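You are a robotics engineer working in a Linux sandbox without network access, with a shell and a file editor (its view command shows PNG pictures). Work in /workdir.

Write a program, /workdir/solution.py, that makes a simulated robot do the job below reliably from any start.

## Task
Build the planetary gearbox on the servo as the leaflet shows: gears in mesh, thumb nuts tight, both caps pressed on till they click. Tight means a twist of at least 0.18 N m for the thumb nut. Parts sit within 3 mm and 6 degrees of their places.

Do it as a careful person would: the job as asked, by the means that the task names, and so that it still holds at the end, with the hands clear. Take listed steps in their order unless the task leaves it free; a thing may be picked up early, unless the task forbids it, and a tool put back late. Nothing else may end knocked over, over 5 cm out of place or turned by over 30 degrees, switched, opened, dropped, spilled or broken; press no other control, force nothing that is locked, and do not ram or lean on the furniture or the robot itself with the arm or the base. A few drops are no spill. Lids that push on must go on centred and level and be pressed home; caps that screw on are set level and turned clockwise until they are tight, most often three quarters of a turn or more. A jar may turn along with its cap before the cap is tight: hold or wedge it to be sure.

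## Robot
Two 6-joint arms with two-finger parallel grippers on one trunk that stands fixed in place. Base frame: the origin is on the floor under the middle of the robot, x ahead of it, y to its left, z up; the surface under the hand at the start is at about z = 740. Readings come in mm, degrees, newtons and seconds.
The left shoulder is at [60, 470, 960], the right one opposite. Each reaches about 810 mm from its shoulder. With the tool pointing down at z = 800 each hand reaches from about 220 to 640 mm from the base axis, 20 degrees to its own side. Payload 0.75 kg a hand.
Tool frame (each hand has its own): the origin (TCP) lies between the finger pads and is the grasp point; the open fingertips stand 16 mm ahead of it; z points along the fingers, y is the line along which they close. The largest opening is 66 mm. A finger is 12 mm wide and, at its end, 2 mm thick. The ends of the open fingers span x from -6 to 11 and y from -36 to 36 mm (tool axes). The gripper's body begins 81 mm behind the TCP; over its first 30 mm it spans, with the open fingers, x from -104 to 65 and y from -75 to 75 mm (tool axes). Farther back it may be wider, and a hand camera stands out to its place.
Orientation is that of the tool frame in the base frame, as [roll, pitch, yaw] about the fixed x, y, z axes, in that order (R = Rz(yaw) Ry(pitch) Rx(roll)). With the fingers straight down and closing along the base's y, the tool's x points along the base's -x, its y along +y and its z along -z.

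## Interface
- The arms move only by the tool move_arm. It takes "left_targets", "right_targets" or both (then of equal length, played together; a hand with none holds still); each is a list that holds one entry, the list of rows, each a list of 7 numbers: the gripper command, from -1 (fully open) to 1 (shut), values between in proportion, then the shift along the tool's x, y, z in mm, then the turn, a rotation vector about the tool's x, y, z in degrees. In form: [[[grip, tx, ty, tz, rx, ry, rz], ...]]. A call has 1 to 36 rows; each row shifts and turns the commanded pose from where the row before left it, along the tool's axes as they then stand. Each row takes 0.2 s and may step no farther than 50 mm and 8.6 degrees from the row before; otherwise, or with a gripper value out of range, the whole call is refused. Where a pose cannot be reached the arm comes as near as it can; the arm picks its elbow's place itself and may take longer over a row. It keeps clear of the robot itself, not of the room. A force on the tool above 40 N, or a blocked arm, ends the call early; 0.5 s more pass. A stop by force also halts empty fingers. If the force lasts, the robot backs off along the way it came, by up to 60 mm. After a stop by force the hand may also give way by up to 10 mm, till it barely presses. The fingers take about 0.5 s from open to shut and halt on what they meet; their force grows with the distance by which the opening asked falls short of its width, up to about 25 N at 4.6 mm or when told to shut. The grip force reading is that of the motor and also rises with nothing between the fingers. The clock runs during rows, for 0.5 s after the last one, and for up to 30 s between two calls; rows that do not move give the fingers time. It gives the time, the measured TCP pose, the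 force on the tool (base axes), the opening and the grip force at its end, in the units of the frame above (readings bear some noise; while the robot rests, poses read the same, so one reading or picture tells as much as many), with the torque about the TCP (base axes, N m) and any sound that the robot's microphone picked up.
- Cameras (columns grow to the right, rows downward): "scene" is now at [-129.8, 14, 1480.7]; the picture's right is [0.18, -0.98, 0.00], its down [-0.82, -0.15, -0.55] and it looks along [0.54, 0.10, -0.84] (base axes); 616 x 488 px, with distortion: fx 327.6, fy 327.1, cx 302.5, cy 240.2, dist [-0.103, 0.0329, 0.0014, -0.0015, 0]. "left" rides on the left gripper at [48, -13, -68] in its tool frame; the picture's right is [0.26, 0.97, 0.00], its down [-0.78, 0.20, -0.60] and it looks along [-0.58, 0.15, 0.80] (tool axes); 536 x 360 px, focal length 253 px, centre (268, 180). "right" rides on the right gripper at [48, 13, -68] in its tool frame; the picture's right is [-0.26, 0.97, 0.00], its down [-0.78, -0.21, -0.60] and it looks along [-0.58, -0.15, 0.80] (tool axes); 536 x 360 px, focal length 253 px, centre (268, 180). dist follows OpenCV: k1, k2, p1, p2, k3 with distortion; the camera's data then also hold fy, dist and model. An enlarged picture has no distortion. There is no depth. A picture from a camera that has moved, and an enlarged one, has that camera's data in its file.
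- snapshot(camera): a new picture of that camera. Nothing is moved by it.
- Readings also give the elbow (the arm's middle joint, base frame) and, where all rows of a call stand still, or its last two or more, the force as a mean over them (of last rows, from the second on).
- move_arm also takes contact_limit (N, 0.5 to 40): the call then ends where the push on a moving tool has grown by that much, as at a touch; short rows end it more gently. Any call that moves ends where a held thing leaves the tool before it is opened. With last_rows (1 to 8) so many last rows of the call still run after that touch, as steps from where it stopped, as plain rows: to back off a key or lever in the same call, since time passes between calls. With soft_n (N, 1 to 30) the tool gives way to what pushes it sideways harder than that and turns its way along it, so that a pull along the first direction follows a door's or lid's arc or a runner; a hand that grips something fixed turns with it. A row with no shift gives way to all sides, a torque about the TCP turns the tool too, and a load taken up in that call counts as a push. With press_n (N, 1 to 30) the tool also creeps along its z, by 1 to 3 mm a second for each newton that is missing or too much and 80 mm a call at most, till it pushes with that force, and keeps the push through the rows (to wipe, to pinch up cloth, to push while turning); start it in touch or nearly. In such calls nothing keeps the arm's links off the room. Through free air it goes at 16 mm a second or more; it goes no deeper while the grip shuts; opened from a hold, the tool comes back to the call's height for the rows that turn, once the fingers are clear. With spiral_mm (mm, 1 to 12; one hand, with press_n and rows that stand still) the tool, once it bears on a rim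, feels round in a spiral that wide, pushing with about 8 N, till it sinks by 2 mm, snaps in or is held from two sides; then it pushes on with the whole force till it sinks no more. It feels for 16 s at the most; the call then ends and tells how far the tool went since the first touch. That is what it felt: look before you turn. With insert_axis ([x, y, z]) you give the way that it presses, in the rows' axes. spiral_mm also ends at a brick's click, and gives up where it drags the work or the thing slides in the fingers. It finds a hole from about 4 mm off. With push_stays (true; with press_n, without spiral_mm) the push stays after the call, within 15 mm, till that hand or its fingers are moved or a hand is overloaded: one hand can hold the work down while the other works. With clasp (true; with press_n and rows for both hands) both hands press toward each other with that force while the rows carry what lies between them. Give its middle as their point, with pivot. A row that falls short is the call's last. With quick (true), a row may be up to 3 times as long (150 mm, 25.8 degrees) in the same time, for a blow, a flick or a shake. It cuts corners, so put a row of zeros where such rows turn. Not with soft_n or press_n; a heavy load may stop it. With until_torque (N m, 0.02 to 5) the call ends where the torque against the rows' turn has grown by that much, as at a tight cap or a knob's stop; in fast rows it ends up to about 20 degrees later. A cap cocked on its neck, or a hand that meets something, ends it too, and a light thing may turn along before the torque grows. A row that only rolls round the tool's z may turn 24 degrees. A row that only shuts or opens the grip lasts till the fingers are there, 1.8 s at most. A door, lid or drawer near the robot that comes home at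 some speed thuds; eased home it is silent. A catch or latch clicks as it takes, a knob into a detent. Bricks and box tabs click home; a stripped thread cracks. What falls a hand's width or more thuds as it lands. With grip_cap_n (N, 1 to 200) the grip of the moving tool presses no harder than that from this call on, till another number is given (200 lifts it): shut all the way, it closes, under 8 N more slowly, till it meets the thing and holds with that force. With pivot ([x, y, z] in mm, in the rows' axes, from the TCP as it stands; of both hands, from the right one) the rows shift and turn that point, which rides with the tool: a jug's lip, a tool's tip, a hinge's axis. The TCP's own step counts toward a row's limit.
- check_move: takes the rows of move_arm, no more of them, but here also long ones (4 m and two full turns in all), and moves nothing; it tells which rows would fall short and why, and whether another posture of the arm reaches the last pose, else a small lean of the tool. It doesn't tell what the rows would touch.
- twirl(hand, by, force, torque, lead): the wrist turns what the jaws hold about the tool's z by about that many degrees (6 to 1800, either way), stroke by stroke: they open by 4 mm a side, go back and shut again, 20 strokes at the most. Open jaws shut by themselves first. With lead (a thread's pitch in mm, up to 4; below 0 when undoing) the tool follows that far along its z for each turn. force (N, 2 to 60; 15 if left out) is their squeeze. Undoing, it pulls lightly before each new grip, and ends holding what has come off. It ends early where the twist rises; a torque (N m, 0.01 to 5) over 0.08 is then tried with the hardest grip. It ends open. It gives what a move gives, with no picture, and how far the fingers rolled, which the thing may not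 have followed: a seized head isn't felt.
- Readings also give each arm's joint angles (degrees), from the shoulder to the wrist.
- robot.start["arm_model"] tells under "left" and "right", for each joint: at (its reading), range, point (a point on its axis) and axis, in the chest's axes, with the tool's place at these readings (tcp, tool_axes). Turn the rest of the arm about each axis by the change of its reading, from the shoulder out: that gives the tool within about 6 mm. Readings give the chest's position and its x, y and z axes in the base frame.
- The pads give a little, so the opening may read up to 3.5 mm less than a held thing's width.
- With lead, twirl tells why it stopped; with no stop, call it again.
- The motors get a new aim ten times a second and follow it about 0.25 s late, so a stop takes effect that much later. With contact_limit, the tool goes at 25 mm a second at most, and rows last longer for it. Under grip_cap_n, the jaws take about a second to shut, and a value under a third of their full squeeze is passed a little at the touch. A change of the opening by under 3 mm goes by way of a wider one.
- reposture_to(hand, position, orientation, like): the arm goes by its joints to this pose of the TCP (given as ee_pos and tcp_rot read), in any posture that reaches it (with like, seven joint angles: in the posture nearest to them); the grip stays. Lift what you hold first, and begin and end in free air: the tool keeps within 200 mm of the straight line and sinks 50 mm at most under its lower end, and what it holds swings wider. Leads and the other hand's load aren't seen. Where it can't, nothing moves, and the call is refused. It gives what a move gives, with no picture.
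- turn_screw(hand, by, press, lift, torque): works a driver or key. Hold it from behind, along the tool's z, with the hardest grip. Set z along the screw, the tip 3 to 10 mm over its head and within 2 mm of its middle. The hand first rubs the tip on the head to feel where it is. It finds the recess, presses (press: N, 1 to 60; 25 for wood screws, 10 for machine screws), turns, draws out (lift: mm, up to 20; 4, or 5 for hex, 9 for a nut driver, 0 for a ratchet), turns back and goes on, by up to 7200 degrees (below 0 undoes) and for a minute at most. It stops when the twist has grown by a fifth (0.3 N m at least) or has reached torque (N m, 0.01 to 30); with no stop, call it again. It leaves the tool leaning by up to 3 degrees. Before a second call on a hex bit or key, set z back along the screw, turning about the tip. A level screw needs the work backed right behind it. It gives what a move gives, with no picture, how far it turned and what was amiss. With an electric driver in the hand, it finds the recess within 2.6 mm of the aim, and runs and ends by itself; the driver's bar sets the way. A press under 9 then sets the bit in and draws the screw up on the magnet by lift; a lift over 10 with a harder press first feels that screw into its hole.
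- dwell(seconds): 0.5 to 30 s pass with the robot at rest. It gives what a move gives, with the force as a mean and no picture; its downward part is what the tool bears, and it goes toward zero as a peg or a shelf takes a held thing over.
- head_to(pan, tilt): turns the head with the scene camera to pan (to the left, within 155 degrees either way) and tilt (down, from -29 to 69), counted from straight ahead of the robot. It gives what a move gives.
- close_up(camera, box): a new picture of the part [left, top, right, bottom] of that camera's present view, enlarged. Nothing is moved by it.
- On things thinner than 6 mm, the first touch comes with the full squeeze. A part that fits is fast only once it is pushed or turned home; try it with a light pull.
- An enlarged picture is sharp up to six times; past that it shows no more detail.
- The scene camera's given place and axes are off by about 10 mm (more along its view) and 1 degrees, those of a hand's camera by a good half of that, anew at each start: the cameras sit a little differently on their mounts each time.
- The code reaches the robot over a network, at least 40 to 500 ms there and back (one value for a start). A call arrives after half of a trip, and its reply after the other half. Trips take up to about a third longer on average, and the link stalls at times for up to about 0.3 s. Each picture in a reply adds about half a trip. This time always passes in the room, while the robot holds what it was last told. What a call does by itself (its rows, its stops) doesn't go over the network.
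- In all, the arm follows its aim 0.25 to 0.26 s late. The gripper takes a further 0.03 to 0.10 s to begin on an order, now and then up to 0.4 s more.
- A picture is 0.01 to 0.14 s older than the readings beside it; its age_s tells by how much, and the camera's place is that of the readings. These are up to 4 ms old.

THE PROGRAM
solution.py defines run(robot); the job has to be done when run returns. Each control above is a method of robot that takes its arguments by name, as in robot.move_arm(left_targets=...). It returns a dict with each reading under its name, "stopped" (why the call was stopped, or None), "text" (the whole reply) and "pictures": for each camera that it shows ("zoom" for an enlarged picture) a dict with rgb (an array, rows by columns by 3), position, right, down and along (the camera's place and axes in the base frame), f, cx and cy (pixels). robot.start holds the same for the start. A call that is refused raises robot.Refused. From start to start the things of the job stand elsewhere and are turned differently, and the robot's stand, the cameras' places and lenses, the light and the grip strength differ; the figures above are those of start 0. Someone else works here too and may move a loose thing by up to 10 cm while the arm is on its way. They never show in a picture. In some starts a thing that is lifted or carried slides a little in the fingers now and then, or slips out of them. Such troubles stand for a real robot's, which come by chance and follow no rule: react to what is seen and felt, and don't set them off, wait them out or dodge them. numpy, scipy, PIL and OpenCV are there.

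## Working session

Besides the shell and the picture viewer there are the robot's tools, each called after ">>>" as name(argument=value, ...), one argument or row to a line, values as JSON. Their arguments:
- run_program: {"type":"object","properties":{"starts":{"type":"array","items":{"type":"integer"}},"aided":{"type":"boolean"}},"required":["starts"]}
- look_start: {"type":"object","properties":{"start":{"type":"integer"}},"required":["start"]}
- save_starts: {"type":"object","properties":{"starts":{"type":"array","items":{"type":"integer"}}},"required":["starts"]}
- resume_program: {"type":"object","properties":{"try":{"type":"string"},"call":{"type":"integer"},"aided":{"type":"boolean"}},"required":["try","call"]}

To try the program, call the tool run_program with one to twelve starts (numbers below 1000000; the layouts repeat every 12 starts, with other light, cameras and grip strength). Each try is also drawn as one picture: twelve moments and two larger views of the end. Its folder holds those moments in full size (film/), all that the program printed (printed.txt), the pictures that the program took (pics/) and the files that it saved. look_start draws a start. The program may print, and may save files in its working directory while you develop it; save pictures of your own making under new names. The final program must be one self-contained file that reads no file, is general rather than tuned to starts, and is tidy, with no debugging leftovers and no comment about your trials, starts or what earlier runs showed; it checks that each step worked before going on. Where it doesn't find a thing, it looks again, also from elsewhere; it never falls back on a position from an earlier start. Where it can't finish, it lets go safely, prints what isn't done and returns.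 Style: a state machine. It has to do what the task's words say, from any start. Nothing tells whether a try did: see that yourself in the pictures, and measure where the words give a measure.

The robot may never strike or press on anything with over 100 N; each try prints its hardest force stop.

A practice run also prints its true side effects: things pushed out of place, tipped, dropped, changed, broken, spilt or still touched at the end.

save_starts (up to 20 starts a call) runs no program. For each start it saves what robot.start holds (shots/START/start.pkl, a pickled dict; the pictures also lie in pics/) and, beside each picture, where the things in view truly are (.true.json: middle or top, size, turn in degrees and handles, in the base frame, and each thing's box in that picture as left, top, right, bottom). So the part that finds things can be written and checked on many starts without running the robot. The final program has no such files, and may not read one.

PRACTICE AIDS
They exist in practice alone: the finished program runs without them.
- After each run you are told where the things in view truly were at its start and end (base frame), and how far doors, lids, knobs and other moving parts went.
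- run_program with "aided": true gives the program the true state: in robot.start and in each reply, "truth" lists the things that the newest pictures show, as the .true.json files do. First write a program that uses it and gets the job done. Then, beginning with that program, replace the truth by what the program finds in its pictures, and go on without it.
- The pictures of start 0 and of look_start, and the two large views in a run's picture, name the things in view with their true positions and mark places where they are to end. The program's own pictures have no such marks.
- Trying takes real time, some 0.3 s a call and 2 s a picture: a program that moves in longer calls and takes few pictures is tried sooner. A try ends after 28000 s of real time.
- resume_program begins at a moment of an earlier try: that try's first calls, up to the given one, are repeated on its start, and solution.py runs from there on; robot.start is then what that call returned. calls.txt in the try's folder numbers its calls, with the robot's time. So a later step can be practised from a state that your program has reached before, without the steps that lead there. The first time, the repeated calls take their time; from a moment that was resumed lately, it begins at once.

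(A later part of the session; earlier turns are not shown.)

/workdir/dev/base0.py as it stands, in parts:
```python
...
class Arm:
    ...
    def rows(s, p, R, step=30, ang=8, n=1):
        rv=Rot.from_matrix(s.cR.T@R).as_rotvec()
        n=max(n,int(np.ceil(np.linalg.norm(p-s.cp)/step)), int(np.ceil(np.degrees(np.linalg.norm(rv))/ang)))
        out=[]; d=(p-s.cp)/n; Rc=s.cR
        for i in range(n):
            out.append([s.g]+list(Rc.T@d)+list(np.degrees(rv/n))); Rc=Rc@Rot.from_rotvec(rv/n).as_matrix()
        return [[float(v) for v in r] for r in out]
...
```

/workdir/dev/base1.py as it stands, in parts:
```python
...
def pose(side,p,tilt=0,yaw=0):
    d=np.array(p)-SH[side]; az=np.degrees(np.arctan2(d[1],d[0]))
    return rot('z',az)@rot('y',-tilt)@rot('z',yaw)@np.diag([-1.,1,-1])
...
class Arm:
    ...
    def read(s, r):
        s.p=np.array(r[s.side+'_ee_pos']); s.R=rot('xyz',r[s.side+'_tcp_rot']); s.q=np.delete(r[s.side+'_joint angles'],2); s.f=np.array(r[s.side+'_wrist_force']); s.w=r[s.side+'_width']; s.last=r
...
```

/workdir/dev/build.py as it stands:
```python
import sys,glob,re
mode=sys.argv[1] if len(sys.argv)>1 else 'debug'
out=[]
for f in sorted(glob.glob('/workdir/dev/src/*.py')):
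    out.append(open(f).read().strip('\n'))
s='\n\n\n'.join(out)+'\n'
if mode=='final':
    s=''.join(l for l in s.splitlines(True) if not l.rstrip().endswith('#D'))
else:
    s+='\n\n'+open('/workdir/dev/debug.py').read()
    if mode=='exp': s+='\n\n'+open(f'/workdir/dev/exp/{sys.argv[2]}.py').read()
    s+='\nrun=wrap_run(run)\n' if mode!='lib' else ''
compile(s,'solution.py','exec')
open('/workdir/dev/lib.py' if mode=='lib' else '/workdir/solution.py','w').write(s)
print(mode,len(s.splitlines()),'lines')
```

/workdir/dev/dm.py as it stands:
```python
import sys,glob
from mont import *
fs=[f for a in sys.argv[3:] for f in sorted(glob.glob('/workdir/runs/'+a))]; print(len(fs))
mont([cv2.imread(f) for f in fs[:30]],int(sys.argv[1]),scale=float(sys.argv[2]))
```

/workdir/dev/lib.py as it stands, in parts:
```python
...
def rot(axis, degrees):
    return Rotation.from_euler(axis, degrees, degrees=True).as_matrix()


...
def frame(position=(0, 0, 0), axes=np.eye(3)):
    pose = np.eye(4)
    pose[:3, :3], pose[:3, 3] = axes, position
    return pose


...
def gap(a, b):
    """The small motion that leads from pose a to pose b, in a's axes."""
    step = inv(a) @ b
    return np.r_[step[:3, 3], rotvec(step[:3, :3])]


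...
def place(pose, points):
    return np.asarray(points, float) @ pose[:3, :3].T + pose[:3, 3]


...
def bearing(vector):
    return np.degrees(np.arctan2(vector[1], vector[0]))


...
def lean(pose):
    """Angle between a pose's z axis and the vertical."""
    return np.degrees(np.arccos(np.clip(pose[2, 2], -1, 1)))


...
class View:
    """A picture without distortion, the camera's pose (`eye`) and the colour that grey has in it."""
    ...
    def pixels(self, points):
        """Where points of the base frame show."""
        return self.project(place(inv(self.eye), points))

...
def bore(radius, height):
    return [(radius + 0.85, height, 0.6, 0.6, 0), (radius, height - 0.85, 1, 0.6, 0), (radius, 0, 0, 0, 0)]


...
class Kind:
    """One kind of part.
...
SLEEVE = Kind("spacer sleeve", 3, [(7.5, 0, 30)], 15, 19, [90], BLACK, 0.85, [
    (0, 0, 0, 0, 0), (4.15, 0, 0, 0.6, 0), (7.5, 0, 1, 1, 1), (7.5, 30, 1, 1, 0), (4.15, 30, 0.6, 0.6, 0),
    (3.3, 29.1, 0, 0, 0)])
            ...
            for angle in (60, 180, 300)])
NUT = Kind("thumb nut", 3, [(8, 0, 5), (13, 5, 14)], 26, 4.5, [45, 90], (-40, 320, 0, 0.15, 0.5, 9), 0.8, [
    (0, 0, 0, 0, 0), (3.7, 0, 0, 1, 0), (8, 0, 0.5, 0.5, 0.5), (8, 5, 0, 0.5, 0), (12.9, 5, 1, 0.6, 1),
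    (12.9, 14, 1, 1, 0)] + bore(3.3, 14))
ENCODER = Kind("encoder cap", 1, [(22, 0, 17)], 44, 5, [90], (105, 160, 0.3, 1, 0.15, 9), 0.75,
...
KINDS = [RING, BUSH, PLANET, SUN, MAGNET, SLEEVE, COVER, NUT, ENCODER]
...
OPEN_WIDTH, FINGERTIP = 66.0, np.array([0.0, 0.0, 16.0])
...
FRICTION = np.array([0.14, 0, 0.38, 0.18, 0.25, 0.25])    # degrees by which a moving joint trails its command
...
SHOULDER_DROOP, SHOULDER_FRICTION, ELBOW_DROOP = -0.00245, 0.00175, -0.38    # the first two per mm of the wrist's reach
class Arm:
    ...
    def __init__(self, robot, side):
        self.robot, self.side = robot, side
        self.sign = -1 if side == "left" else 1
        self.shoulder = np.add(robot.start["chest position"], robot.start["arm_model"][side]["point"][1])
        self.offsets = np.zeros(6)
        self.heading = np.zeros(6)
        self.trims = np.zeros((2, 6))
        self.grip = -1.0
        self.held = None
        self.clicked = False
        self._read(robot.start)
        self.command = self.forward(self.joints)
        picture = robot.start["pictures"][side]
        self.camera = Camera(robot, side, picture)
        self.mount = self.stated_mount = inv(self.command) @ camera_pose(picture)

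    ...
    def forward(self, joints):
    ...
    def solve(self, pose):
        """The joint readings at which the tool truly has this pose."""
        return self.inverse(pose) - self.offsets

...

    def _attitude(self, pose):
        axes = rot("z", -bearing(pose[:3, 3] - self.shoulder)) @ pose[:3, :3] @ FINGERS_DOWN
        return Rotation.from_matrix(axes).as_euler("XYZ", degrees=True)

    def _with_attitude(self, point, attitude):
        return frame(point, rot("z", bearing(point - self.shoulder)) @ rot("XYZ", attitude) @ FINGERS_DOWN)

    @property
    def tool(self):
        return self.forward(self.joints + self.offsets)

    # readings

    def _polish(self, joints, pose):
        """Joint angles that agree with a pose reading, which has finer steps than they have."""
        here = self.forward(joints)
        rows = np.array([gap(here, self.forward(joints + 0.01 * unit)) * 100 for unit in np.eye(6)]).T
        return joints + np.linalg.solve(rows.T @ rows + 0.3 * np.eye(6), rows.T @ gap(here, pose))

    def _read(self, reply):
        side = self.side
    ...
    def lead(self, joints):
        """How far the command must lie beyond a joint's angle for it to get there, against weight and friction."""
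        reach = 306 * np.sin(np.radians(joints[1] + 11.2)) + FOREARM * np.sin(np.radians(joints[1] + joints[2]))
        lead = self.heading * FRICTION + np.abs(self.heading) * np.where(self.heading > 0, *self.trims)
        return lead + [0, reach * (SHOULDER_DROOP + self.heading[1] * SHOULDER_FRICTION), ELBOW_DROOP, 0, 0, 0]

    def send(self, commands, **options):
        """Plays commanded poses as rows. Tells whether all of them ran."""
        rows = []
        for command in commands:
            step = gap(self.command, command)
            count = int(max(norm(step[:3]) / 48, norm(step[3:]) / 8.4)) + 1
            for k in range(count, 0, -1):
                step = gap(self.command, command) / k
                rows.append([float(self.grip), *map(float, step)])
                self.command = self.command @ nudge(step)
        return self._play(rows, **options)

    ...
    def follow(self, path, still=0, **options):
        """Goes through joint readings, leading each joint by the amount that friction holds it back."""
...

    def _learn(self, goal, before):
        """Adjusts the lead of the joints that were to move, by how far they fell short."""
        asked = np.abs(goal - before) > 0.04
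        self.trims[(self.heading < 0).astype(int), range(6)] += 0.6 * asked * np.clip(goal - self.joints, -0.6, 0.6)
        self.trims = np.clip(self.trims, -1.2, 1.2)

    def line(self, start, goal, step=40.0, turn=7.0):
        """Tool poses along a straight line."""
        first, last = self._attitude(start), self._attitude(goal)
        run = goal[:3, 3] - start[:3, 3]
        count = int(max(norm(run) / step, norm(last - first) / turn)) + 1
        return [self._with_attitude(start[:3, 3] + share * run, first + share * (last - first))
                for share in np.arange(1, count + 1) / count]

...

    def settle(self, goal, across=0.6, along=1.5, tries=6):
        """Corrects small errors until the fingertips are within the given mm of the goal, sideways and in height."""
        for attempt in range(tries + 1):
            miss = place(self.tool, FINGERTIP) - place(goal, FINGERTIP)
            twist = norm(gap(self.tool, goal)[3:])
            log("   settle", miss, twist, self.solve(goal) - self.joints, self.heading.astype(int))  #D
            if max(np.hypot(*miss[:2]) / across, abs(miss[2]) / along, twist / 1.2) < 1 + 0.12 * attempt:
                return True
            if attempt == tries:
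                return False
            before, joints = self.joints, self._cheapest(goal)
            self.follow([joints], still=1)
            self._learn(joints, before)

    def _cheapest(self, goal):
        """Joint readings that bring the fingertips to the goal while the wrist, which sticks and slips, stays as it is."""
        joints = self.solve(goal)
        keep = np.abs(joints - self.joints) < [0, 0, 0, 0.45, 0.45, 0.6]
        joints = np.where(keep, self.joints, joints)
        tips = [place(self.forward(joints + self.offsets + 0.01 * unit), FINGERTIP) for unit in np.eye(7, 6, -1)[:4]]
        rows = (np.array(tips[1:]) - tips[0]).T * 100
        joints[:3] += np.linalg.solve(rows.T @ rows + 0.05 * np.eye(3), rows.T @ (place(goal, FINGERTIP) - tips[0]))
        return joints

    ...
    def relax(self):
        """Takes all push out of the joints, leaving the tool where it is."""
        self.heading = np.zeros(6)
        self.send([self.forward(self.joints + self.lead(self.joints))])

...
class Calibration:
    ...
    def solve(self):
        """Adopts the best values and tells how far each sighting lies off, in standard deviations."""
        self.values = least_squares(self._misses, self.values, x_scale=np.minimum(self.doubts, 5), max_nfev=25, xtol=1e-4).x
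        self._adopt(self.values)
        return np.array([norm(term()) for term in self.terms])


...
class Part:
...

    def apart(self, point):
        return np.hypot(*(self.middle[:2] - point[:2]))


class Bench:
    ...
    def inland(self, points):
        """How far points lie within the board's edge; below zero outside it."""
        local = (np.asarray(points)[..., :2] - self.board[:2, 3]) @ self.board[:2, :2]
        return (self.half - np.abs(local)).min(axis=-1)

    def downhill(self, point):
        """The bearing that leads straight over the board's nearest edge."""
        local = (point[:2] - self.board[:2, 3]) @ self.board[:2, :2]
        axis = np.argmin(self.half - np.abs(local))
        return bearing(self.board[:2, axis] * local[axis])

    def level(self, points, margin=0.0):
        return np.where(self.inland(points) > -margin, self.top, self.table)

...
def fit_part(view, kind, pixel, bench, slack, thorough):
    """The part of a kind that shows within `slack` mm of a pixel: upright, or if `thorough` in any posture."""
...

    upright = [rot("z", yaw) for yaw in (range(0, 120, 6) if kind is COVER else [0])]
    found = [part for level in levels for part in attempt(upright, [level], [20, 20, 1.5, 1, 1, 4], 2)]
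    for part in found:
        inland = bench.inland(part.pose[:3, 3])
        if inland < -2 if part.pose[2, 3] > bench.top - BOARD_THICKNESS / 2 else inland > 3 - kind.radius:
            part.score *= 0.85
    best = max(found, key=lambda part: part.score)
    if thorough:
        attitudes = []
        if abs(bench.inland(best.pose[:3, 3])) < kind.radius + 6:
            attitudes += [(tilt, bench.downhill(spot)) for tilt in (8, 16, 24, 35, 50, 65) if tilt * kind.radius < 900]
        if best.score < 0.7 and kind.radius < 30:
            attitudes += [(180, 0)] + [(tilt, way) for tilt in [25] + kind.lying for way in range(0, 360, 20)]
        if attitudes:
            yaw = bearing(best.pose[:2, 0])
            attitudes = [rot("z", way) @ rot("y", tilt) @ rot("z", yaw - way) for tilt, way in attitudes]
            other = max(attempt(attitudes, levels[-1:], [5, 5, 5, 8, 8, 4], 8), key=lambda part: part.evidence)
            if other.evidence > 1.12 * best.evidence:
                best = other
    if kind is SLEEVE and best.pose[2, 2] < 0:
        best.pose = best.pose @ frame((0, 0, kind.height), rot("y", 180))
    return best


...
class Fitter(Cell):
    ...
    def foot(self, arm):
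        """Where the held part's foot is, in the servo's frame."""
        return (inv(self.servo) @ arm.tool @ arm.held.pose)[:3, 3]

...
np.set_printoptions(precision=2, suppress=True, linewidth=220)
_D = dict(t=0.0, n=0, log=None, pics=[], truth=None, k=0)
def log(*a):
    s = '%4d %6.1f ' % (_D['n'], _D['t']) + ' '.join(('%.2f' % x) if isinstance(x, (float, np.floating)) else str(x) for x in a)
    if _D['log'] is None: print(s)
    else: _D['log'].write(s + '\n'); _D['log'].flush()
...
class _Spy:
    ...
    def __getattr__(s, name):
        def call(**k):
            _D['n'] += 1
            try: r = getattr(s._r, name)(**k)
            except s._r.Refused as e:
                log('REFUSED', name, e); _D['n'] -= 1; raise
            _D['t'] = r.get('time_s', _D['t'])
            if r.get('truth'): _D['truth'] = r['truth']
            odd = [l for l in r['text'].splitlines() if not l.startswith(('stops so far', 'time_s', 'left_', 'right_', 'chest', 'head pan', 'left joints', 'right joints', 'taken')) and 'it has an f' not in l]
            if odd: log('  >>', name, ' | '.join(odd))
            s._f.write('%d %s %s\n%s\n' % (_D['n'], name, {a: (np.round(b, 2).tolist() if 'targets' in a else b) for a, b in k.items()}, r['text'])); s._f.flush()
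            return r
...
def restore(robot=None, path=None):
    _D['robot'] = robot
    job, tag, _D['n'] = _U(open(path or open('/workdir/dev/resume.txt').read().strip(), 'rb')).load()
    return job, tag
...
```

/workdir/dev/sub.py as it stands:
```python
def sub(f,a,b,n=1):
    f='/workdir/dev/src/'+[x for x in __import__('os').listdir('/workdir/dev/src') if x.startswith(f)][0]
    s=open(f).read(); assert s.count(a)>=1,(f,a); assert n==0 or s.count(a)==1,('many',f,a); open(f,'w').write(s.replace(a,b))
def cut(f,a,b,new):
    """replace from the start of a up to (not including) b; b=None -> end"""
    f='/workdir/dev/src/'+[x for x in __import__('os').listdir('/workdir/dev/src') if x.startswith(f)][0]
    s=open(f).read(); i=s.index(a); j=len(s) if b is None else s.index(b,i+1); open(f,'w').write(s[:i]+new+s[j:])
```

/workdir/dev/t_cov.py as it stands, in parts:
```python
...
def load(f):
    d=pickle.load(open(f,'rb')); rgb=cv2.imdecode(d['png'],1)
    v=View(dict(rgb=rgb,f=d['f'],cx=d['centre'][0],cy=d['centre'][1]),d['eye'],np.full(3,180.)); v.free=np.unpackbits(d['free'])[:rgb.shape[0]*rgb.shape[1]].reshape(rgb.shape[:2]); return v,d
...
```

View /workdir/runs/021_start13/film.png

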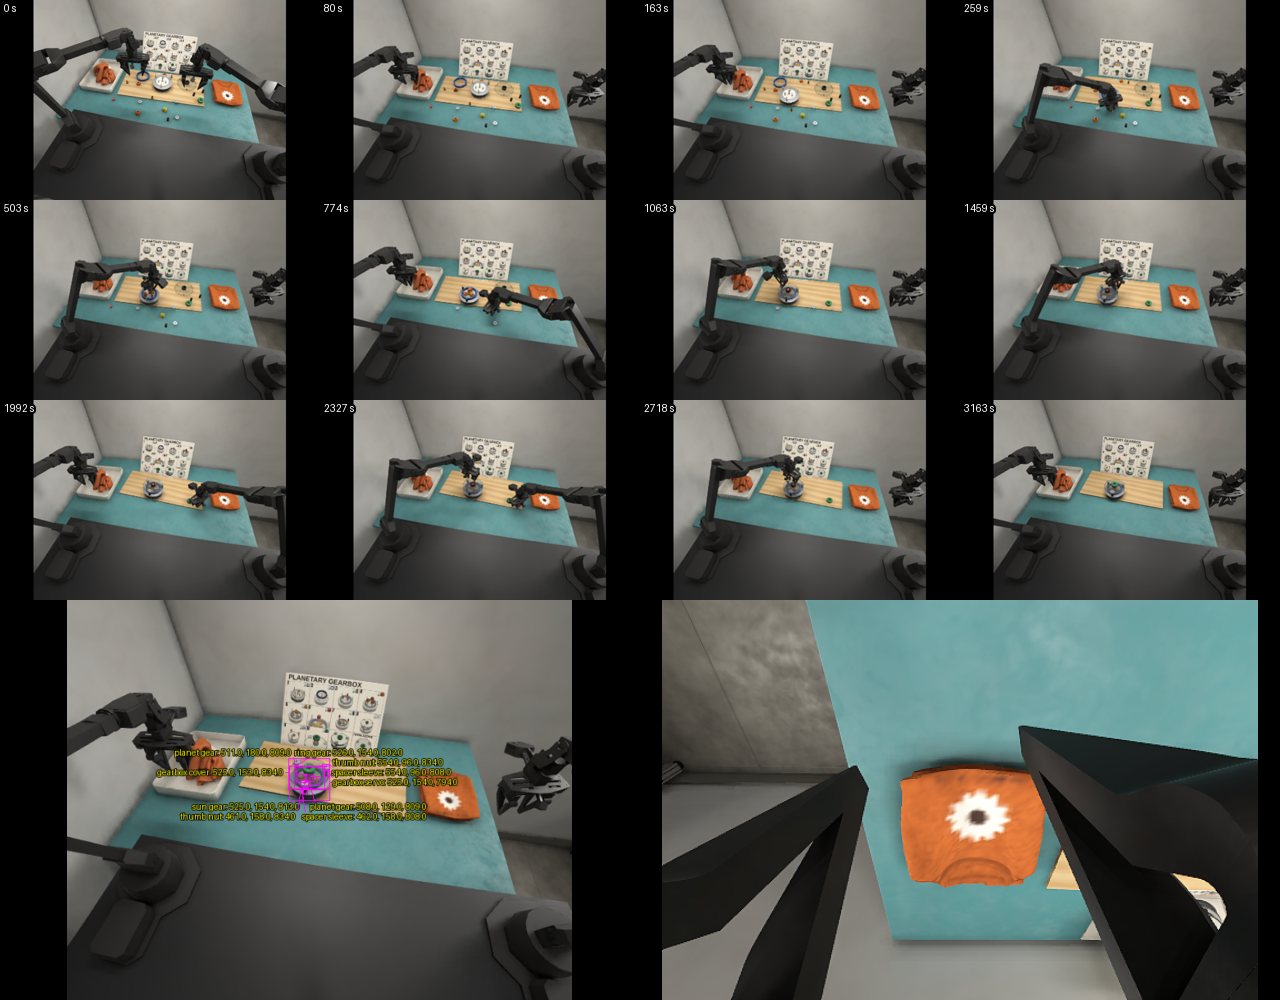

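```bash
cd /workdir/dev; grep -h "inspect" /workdir/runs/021_start*/log.txt | awk '{k=$4; z=$NF; if($6>0.5||$5>0.5){n[k]++; s[k]+=z; l[k]=l[k]" "z}} END{for(k in n) print k,n[k],s[k]/n[k],l[k]}' | cut -c1-200; grep "inspect thumb\|TROUBLE\|grasp.*thumb\|rethink" /workdir/runs/021_start12/log.txt /workdir/runs/021_start20/log.txt | cut -c26-190 | tail -42; python3 dm.py 4 0.75 '021_start12/dbg/0[78]*_part.jpg' '021_start20/dbg/07[4-9]*_part.jpg' '021_start12/dbg/0575_part.jpg'
```

```text
spacer 18 -3.98389  -9.10 -8.58 -9.05 -0.35 -9.12 -8.69 0.77 -9.27 0.52 -9.23 5.62 3.82 11.41 -10.77 -8.45 -8.74 -1.62 -0.88
encoder 2 -4.315  0.37 -9.00
magnet 3 -5.29667  -8.14 -7.30 -0.45
ring 4 -0.03  -0.65 1.00 -0.06 -0.41
thumb 19 -4.06105  -7.47 1.72 0.07 -7.37 -3.28 -2.91 -2.72 -2.90 -1.98 -2.84 -2.78 -8.81 1.88 -7.09 -6.64 1.87 -7.73 -7.25 -10.93
flanged 17 -2.38647  1.04 0.31 0.09 0.82 0.57 0.99 1.34 -8.35 0.09 0.89 -7.95 0.30 -8.41 -7.81 -7.65 0.85 -7.69
sun 4 -4.3525  -6.26 -6.79 1.69 -6.05
planet 13 -0.990769  -7.64 0.74 -0.45 2.29 -6.66 1.11 2.05 0.52 10.18 -6.33 0.30 -10.02 1.03
cover 7 -3.57429  -0.59 -0.77 -8.06 0.98 -8.18 -0.49 -7.91
/log.txt: 690 1134.8 inspect thumb nut 0.72 moved [0.93 1.6  1.63] lean 0.60 z -7.37
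/log.txt: 717 1179.9 TROUBLE the thumb nut does not show on its stud
/log.txt: 731 1193.0 grasp left thumb nut [535.79 100.67 753.3 ] -142.84 -42 556.49 land
/log.txt: 735 1207.7 inspect thumb nut 0.66 moved [ 3.74 -0.45 -3.3 ] lean 0.85 z -3.28
/log.txt: 742 1215.9 TROUBLE the left arm cannot get there
/log.txt: 759 1231.5 grasp left thumb nut [535.45 109.93 753.17] 127.84 0 16.93 line_up
/log.txt: 762 1247.4 inspect thumb nut 0.68 moved [ 4.61  0.09 -2.8 ] lean 0.51 z -2.91
/log.txt: 762 1247.4 TROUBLE the left arm cannot get there
/log.txt: 775 1259.4 grasp left thumb nut [535.43 109.94 753.18] 127.84 0 16.95 line_up
/log.txt: 778 1271.5 inspect thumb nut 0.67 moved [ 4.73  0.25 -2.63] lean 0.41 z -2.72
/log.txt: 778 1271.5 TROUBLE the left arm cannot get there
/log.txt: 790 1282.3 grasp left thumb nut [535.43 109.93 753.17] 127.84 0 16.94 line_up
/log.txt: 793 1295.0 inspect thumb nut 0.68 moved [ 4.65  0.11 -2.79] lean 0.39 z -2.90
/log.txt: 793 1295.0 TROUBLE the left arm cannot get there
/log.txt: 805 1306.3 grasp left thumb nut [535.43 109.95 753.18] 127.84 0 16.99 line_up
/log.txt: 808 1319.1 inspect thumb nut 0.78 moved [ 4.04  1.48 -2.47] lean 23.55 z -1.98
/log.txt: 808 1319.1 rethink the thumb nut lies otherwise than it seemed
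/log.txt: 808 1319.1 grasp left thumb nut [539.47 111.43 750.71] 128.19 -24 13.81 land
/log.txt: 811 1322.0 inspect thumb nut 0.68 moved [ 0.95 -1.36 -0.28] lean 0.50 z -2.84
/log.txt: 811 1322.0 rethink the thumb nut lies otherwise than it seemed
/log.txt: 811 1322.0 grasp left thumb nut [540.42 110.12 750.43] -141.86 -42 449.71 land
/log.txt: 815 1334.3 inspect thumb nut 0.68 moved [-0.25  0.24  0.06] lean 0.85 z -2.78
/log.txt: 831 1353.2 TROUBLE the fingers missed the thumb nut
/log.txt: 837 1360.2 TROUBLE the left arm was stopped on its way
/log.txt: 496  851.0 grasp left thumb nut [346.13 105.13 743.01] -6.90 0 1.49 line_up
/log.txt: 499  857.2 inspect thumb nut 0.71 moved [-0.49  0.11  2.51] lean 0.34 z -6.64
/log.txt: 520  896.4 TROUBLE the thumb nut does not show on its stud
/log.txt: 534  909.6 grasp left thumb nut [432.05  44.44 752.02] -18.84 0 1.04 line_up
/log.txt: 537  918.7 inspect thumb nut 0.70 moved [-0.29  0.03  2.02] lean 0.54 z 1.87
/log.txt: 621 1053.8 grasp right thumb nut [342.95 -85.53 743.05] 53.65 0 0.07 land
/log.txt: 626 1065.7 inspect thumb nut 0.74 moved [ 0.87 -0.92  1.39] lean 1.22 z -7.73
/log.txt: 638 1084.5 grasp left thumb nut [325.73 -24.17 743.17] -61.73 0 0.21 line_up
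/log.txt: 643 1095.6 inspect thumb nut 0.72 moved [0.3  1.18 1.75] lean 0.58 z -7.25
/log.txt: 749 1259.1 TROUBLE the thumb nut cannot be brought within reach
/log.txt: 772 1278.9 TROUBLE the thumb nut cannot be brought within reach
/log.txt: 795 1299.1 TROUBLE the thumb nut cannot be brought within reach
/log.txt: 818 1318.7 grasp left thumb nut [728.02 331.62 746.93] 3.30 12 18.03 land
/log.txt: 821 1324.6 inspect thumb nut 0.22 moved [-1.83 -0.26 -7.19] lean 38.18 z -10.93
/log.txt: 821 1324.6 TROUBLE the thumb nut is not where it was seen
/log.txt: 844 1344.9 TROUBLE the thumb nut cannot be brought within reach
/log.txt: 866 1363.5 TROUBLE the thumb nut cannot be brought within reach
/log.txt: 888 1382.3 TROUBLE the thumb nut cannot be brought within reach
8
```

View /tmp/m.png

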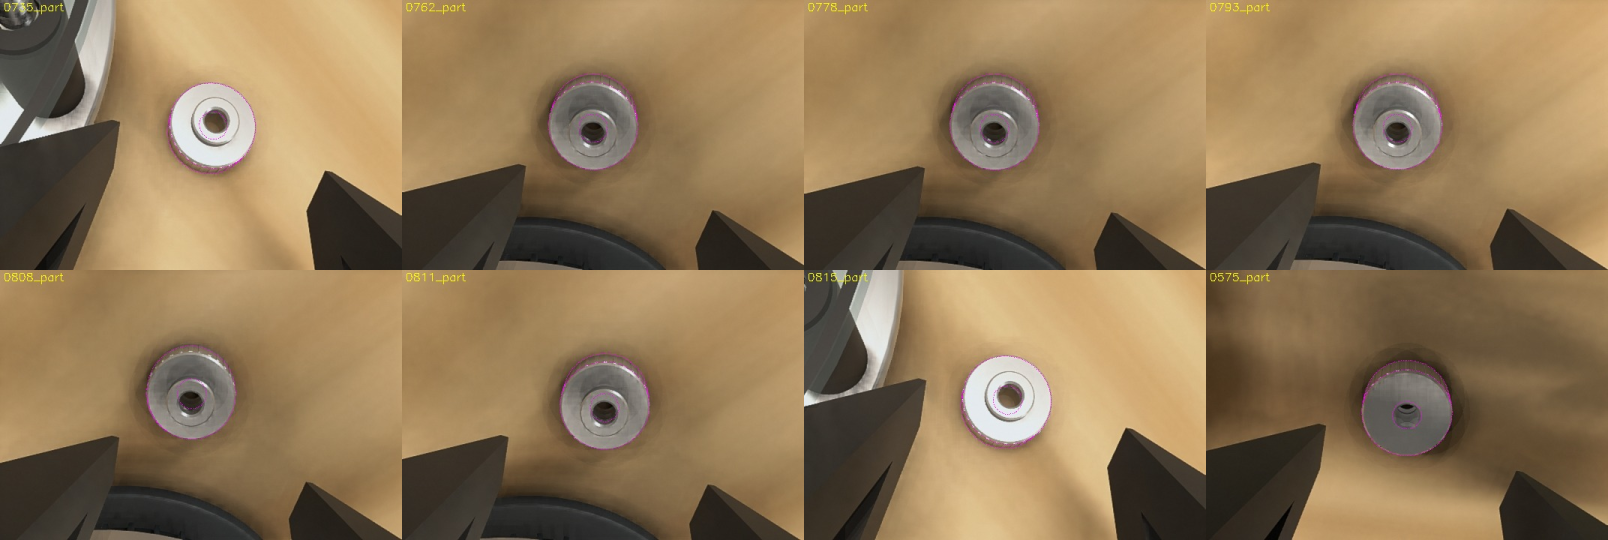

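```bash
cd /workdir/dev; cp -r src /tmp/src_021; cat > /tmp/e1.py <<'E'
from sub import *
# ---- debug guard
s=open('debug.py').read()
s=s.replace("            _D['n'] += 1\n","            _D['n'] += 1\n            if _D['n'] > _D.get('max', 1450) or _time.time() - _D['t0'] > 9000: raise RuntimeError('guard')\n")
s=s.replace("_D = dict(t=0.0,","_D = dict(t0=_time.time(), t=0.0,")
s=s.replace("r['text'].splitlines() if not l.startswith((","r['text'].replace(' | ', '\\n').splitlines() if 'stops so far' not in l and not l.startswith((")
open('debug.py','w').write(s)
# ---- parts
sub('30','''NUT = Kind("thumb nut", 3, [(8, 0, 5), (13, 5, 14)], 26, 4.5, [45, 90], (-40, 320, 0, 0.15, 0.5, 9), 0.8, [
    (0, 0, 0, 0, 0), (3.7, 0, 0, 1, 0), (8, 0, 0.5, 0.5, 0.5), (8, 5, 0, 0.5, 0), (12.9, 5, 1, 0.6, 1),
    (12.9, 14, 1, 1, 0)] + bore(3.3, 14))''','''NUT = Kind("thumb nut", 3, [(7, 0, 5), (13, 5, 14)], 26, 4.5, [45, 90], (-40, 320, 0, 0.15, 0.5, 9), 0.8, [
    (0, 0, 0, 0, 0), (3.7, 0, 0, 1, 0), (7, 0, 1, 1, 0.5), (7, 5, 0, 0.5, 0), (13.03, 5, 1, 0.6, 1),
    (13.03, 14, 1, 1, 0)] + bore(3.3, 14))''')
# ---- arm
sub('40','''    def send(self, commands, **options):
        """Plays commanded poses as rows. Tells whether all of them ran."""''','''    def send(self, commands, stride=48.0, **options):
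        """Plays commanded poses as rows of at most `stride` mm. Tells whether all of them ran."""''')
sub('40','norm(step[:3]) / 48,','norm(step[:3]) / stride,')
cut('40','    def _learn(','    def line(','')
cut('40','    def settle(','    def _cheapest(','''    def settle(self, goal, across=0.6, along=1.5, tries=6):
        """Corrects small errors until the fingertips are within the given mm of the goal, sideways and in height."""
        trims = np.zeros(6)
        for attempt in range(tries):
            miss = place(self.tool, FINGERTIP) - place(goal, FINGERTIP)
            twist = norm(gap(self.tool, goal)[3:])
            log("   settle", miss, twist, self.solve(goal) - self.joints, self.heading.astype(int))  #D
            if max(np.hypot(*miss[:2]) / across, abs(miss[2]) / along, twist / 1.2) < 1 + 0.12 * attempt:
                return
            joints = self._cheapest(goal)
            asked = joints - self.joints
            trims *= (trims * asked > 0) & (np.abs(asked) > 0.04)
            self.follow([joints + trims], still=1, stride=9)
            short = np.clip(joints - self.joints, -0.5, 0.5)
            trims = np.where(short * asked > 0.6 * np.minimum(asked ** 2, 0.25), np.clip(trims + 0.7 * short, -0.5, 0.5), 0)

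''')
sub('40','''        self.trims = np.zeros((2, 6))
''','')
sub('40','''        lead = self.heading * FRICTION + np.abs(self.heading) * np.where(self.heading > 0, *self.trims)
        return lead + [0, reach * (SHOULDER_DROOP + self.heading[1] * SHOULDER_FRICTION), ELBOW_DROOP, 0, 0, 0]''','''        shoulder = reach * (SHOULDER_DROOP + self.heading[1] * SHOULDER_FRICTION)
        return self.heading * FRICTION + [0, shoulder, ELBOW_DROOP, 0, 0, 0]''')
sub('40','''        self.send([self.forward(self.joints + self.lead(self.joints))])''','''        self.send([self.forward(self.joints + self.lead(self.joints))], stride=9)''')
# ---- bench
cut('60','    if thorough:\n        attitudes = []','    if kind is SLEEVE and best.pose','''    if thorough:
        attitudes = []
        if abs(bench.inland(best.pose[:3, 3])) < kind.radius + 6:
            attitudes += [(tilt, bench.downhill(spot)) for tilt in (8, 16, 24, 35, 50, 65) if tilt * kind.radius < 900]
        if best.score < 0.7 and kind.lying:
            attitudes += [(tilt, way) for tilt in [25] + kind.lying for way in range(0, 360, 20)]
        others = attempt([rot("y", 180)], levels, [20, 20, 1.5, 1, 1, 4], 2) if kind.lying else []
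        if attitudes:
            yaw = bearing(best.pose[:2, 0])
            attitudes = [rot("z", way) @ rot("y", tilt) @ rot("z", yaw - way) for tilt, way in attitudes]
            others += attempt(attitudes, levels[-1:], [5, 5, 5, 8, 8, 4], 8)
        best = max([best] + others, key=lambda part: part.evidence * (1.12 if part is best else 1))
''')
sub('60','''    if kind is SLEEVE and best.pose[2, 2] < 0:
        best.pose = best.pose @ frame((0, 0, kind.height), rot("y", 180))''','''    if kind is SLEEVE and best.pose[2, 2] < 0:
        best.pose = best.overturned''')
sub('60','''    def apart(self, point):''','''    @property
    def overturned(self):
        """The pose with the origin at its top and z toward its foot."""
        return self.pose @ frame((0, 0, self.kind.height), rot("y", 180))

    def apart(self, point):''')
E
python3 /tmp/e1.py && python3 build.py lib && cat > t_post.py <<'E'
import sys,glob,pickle
from lib import *
import lib
def loadview(f,grey):
    d=pickle.load(open(f,'rb')); rgb=cv2.imdecode(d['png'],1)
    v=View(dict(rgb=rgb,f=d['f'],cx=d['centre'][0],cy=d['centre'][1]),d['eye'],grey)
    v.free=np.unpackbits(d['free'])[:rgb.shape[0]*rgb.shape[1]].reshape(rgb.shape[:2]); return v,d
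def kind(n): return [k for k in KINDS if k.name==n][0]
def job(run):
    fs=sorted(glob.glob(f'/workdir/runs/{run}/ck/*.pkl'),key=lambda f:int(f.split('/')[-1][:-4])); return restore(None,fs[-1])[0]
if __name__=='__main__':
  for run in sys.argv[2:]:
    c=job(run)
    for f in sorted(glob.glob(f'/workdir/runs/{run}/dbg/*part.pkl')):
        v,d=loadview(f,c.left.camera.grey); k=kind(d['kind']); px=v.pixels(place(d['prior'],[[0,0,k.height/2]]))[0]
        if sys.argv[1] not in k.name: continue
        a=fit_part(v,k,px,c.bench,20,False); b=fit_part(v,k,px,c.bench,20,True)
        print(run[-2:],f[-13:-9],k.name[:6],'%.2f %.0f | %.2f %.0f lean %.0f low %.1f'%(a.score,a.evidence,b.score,b.evidence,lean(b.pose),place(b.pose,k.hull)[:,2].min()-c.bench.level(b.middle)))
E
python3 t_post.py '' 021_start12 021_start20 | paste - - 
```

```text
Traceback (most recent call last):
  File "/tmp/e1.py", line 1, in <module>
    from sub import *
ModuleNotFoundError: No module named 'sub'
Traceback (most recent call last):
  File "/workdir/dev/t_post.py", line 13, in <module>
    c=job(run)
  File "/workdir/dev/t_post.py", line 10, in job
    fs=sorted(glob.glob(f'/workdir/runs/{run}/ck/*.pkl'),key=lambda f:int(f.split('/')[-1][:-4])); return restore(None,fs[-1])[0]
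                                                                                                                       ~~^^^^
IndexError: list index out of range
```

```bash
cd /workdir/dev; PYTHONPATH=. python3 /tmp/e1.py && python3 build.py lib; cat > t_post.py <<'E'
import sys,glob,pickle
from lib import *
import lib
def loadview(f,grey):
    d=pickle.load(open(f,'rb')); rgb=cv2.imdecode(d['png'],1)
    v=View(dict(rgb=rgb,f=d['f'],cx=d['centre'][0],cy=d['centre'][1]),d['eye'],grey)
    v.free=np.unpackbits(d['free'])[:rgb.shape[0]*rgb.shape[1]].reshape(rgb.shape[:2]); return v,d
def kind(n): return [k for k in KINDS if k.name==n][0]
def job(run):
    fs=sorted(glob.glob(f'/workdir/runs/{run}/ck/*.pkl'),key=lambda f:int(f.split('/')[-1][:-4])); return restore(None,fs[-1])[0]
if __name__=='__main__':
  for run in sys.argv[2:]:
    c=job(run)
    for f in sorted(glob.glob(f'/workdir/runs/{run}/dbg/*part.pkl')):
        v,d=loadview(f,c.left.camera.grey); k=kind(d['kind']); px=v.pixels(place(d['prior'],[[0,0,k.height/2]]))[0]
        if sys.argv[1] not in k.name: continue
        a=fit_part(v,k,px,c.bench,20,False); b=fit_part(v,k,px,c.bench,20,True)
        print(run[-2:],f[-13:-9],k.name[:6],'%.2f %.0f | %.2f %.0f lean %.0f low %.1f'%(a.score,a.evidence,b.score,b.evidence,lean(b.pose),place(b.pose,k.hull)[:,2].min()-c.bench.level(b.middle)))
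E
python3 t_post.py '' 021_start12 021_start20 | paste - - 
```

```text
lib 1957 lines
12 0052 flange 0.80 145 | 0.80 145 lean 1 low 1.0	12 0094 ring g 0.77 103 | 0.77 103 lean 0 low -0.8
12 0112 flange 0.77 138 | 0.77 138 lean 0 low 0.3	12 0131 flange 0.71 119 | 0.71 119 lean 0 low 0.0
12 0157 flange 0.77 136 | 0.77 136 lean 0 low 0.8	12 0172 flange 0.74 129 | 0.74 129 lean 0 low 0.5
12 0194 planet 0.56 104 | 0.56 104 lean 1 low 1.3	12 0219 planet 0.62 127 | 0.62 127 lean 1 low 0.6
12 0240 planet 0.62 127 | 0.62 127 lean 1 low -0.6	12 0260 sun ge 0.58 115 | 0.58 115 lean 1 low 2.6
12 0284 magnet 0.80 122 | 0.80 122 lean 1 low 0.7	12 0315 spacer 0.81 144 | 0.81 144 lean 0 low -0.1
12 0340 spacer 0.88 168 | 0.88 168 lean 0 low 0.4	12 0357 spacer 0.84 154 | 0.84 154 lean 0 low -0.1
12 0383 spacer 0.82 146 | 0.82 146 lean 0 low -0.4	12 0399 spacer 0.84 157 | 0.84 157 lean 0 low -0.2
12 0425 cover 0.87 323 | 0.87 323 lean 0 low -1.0	12 0445 cover 0.86 319 | 0.86 319 lean 0 low -1.2
12 0461 cover 0.90 366 | 0.90 366 lean 0 low 0.5	12 0485 thumb  0.74 131 | 0.74 131 lean 1 low 0.4
12 0575 thumb  0.73 129 | 0.73 129 lean 0 low 0.7	12 0674 thumb  0.71 122 | 0.71 122 lean 1 low -1.0
12 0690 thumb  0.73 129 | 0.73 129 lean 1 low 0.6	12 0735 thumb  0.68 113 | 0.69 159 lean 179 low -0.7
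12 0762 thumb  0.68 114 | 0.68 153 lean 180 low 0.4	12 0778 thumb  0.68 113 | 0.68 153 lean 180 low 0.5
12 0793 thumb  0.68 114 | 0.69 161 lean 180 low 0.5	12 0808 thumb  0.65 106 | 0.67 150 lean 180 low 0.4
12 0811 thumb  0.68 114 | 0.70 162 lean 180 low 0.4	12 0815 thumb  0.67 110 | 0.69 160 lean 179 low -0.7
20 0052 spacer 0.63 92 | 0.63 92 lean 1 low -1.9	20 0067 sun ge 0.66 149 | 0.66 149 lean 0 low 1.6
20 0113 ring g 0.77 109 | 0.77 109 lean 0 low -0.8	20 0135 flange 0.76 136 | 0.76 136 lean 1 low 1.1
20 0161 flange 0.78 140 | 0.78 140 lean 0 low 1.3	20 0189 flange 0.73 128 | 0.73 128 lean 1 low 0.8
20 0205 flange 0.69 111 | 0.69 111 lean 0 low 1.3	20 0225 planet 0.58 114 | 0.58 114 lean 1 low 2.6
20 0248 planet 0.60 120 | 0.60 120 lean 1 low 0.1	20 0277 planet 0.49 74 | 0.49 74 lean 0 low -1.1
20 0294 planet 0.62 127 | 0.62 127 lean 0 low 1.0	20 0316 sun ge 0.57 113 | 0.57 113 lean 1 low 2.8
20 0341 magnet 0.81 123 | 0.81 123 lean 1 low -0.5	20 0362 spacer 0.83 153 | 0.83 153 lean 0 low 0.5
20 0387 spacer 0.82 152 | 0.82 152 lean 0 low 0.2	20 0419 spacer 0.75 119 | 0.75 119 lean 1 low -1.7
20 0433 spacer 0.90 174 | 0.90 174 lean 0 low -0.9	20 0458 cover 0.86 325 | 0.86 325 lean 0 low -0.8
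20 0475 cover 0.88 311 | 0.88 311 lean 1 low 0.3	20 0499 thumb  0.72 128 | 0.72 128 lean 0 low 1.2
20 0537 thumb  0.70 121 | 0.70 121 lean 0 low 0.7	20 0626 thumb  0.75 135 | 0.75 135 lean 1 low 0.0
20 0643 thumb  0.73 129 | 0.73 129 lean 1 low 0.7	20 0821 thumb  0.12 -15 | 0.24 14 lean 41 low -5.6
```

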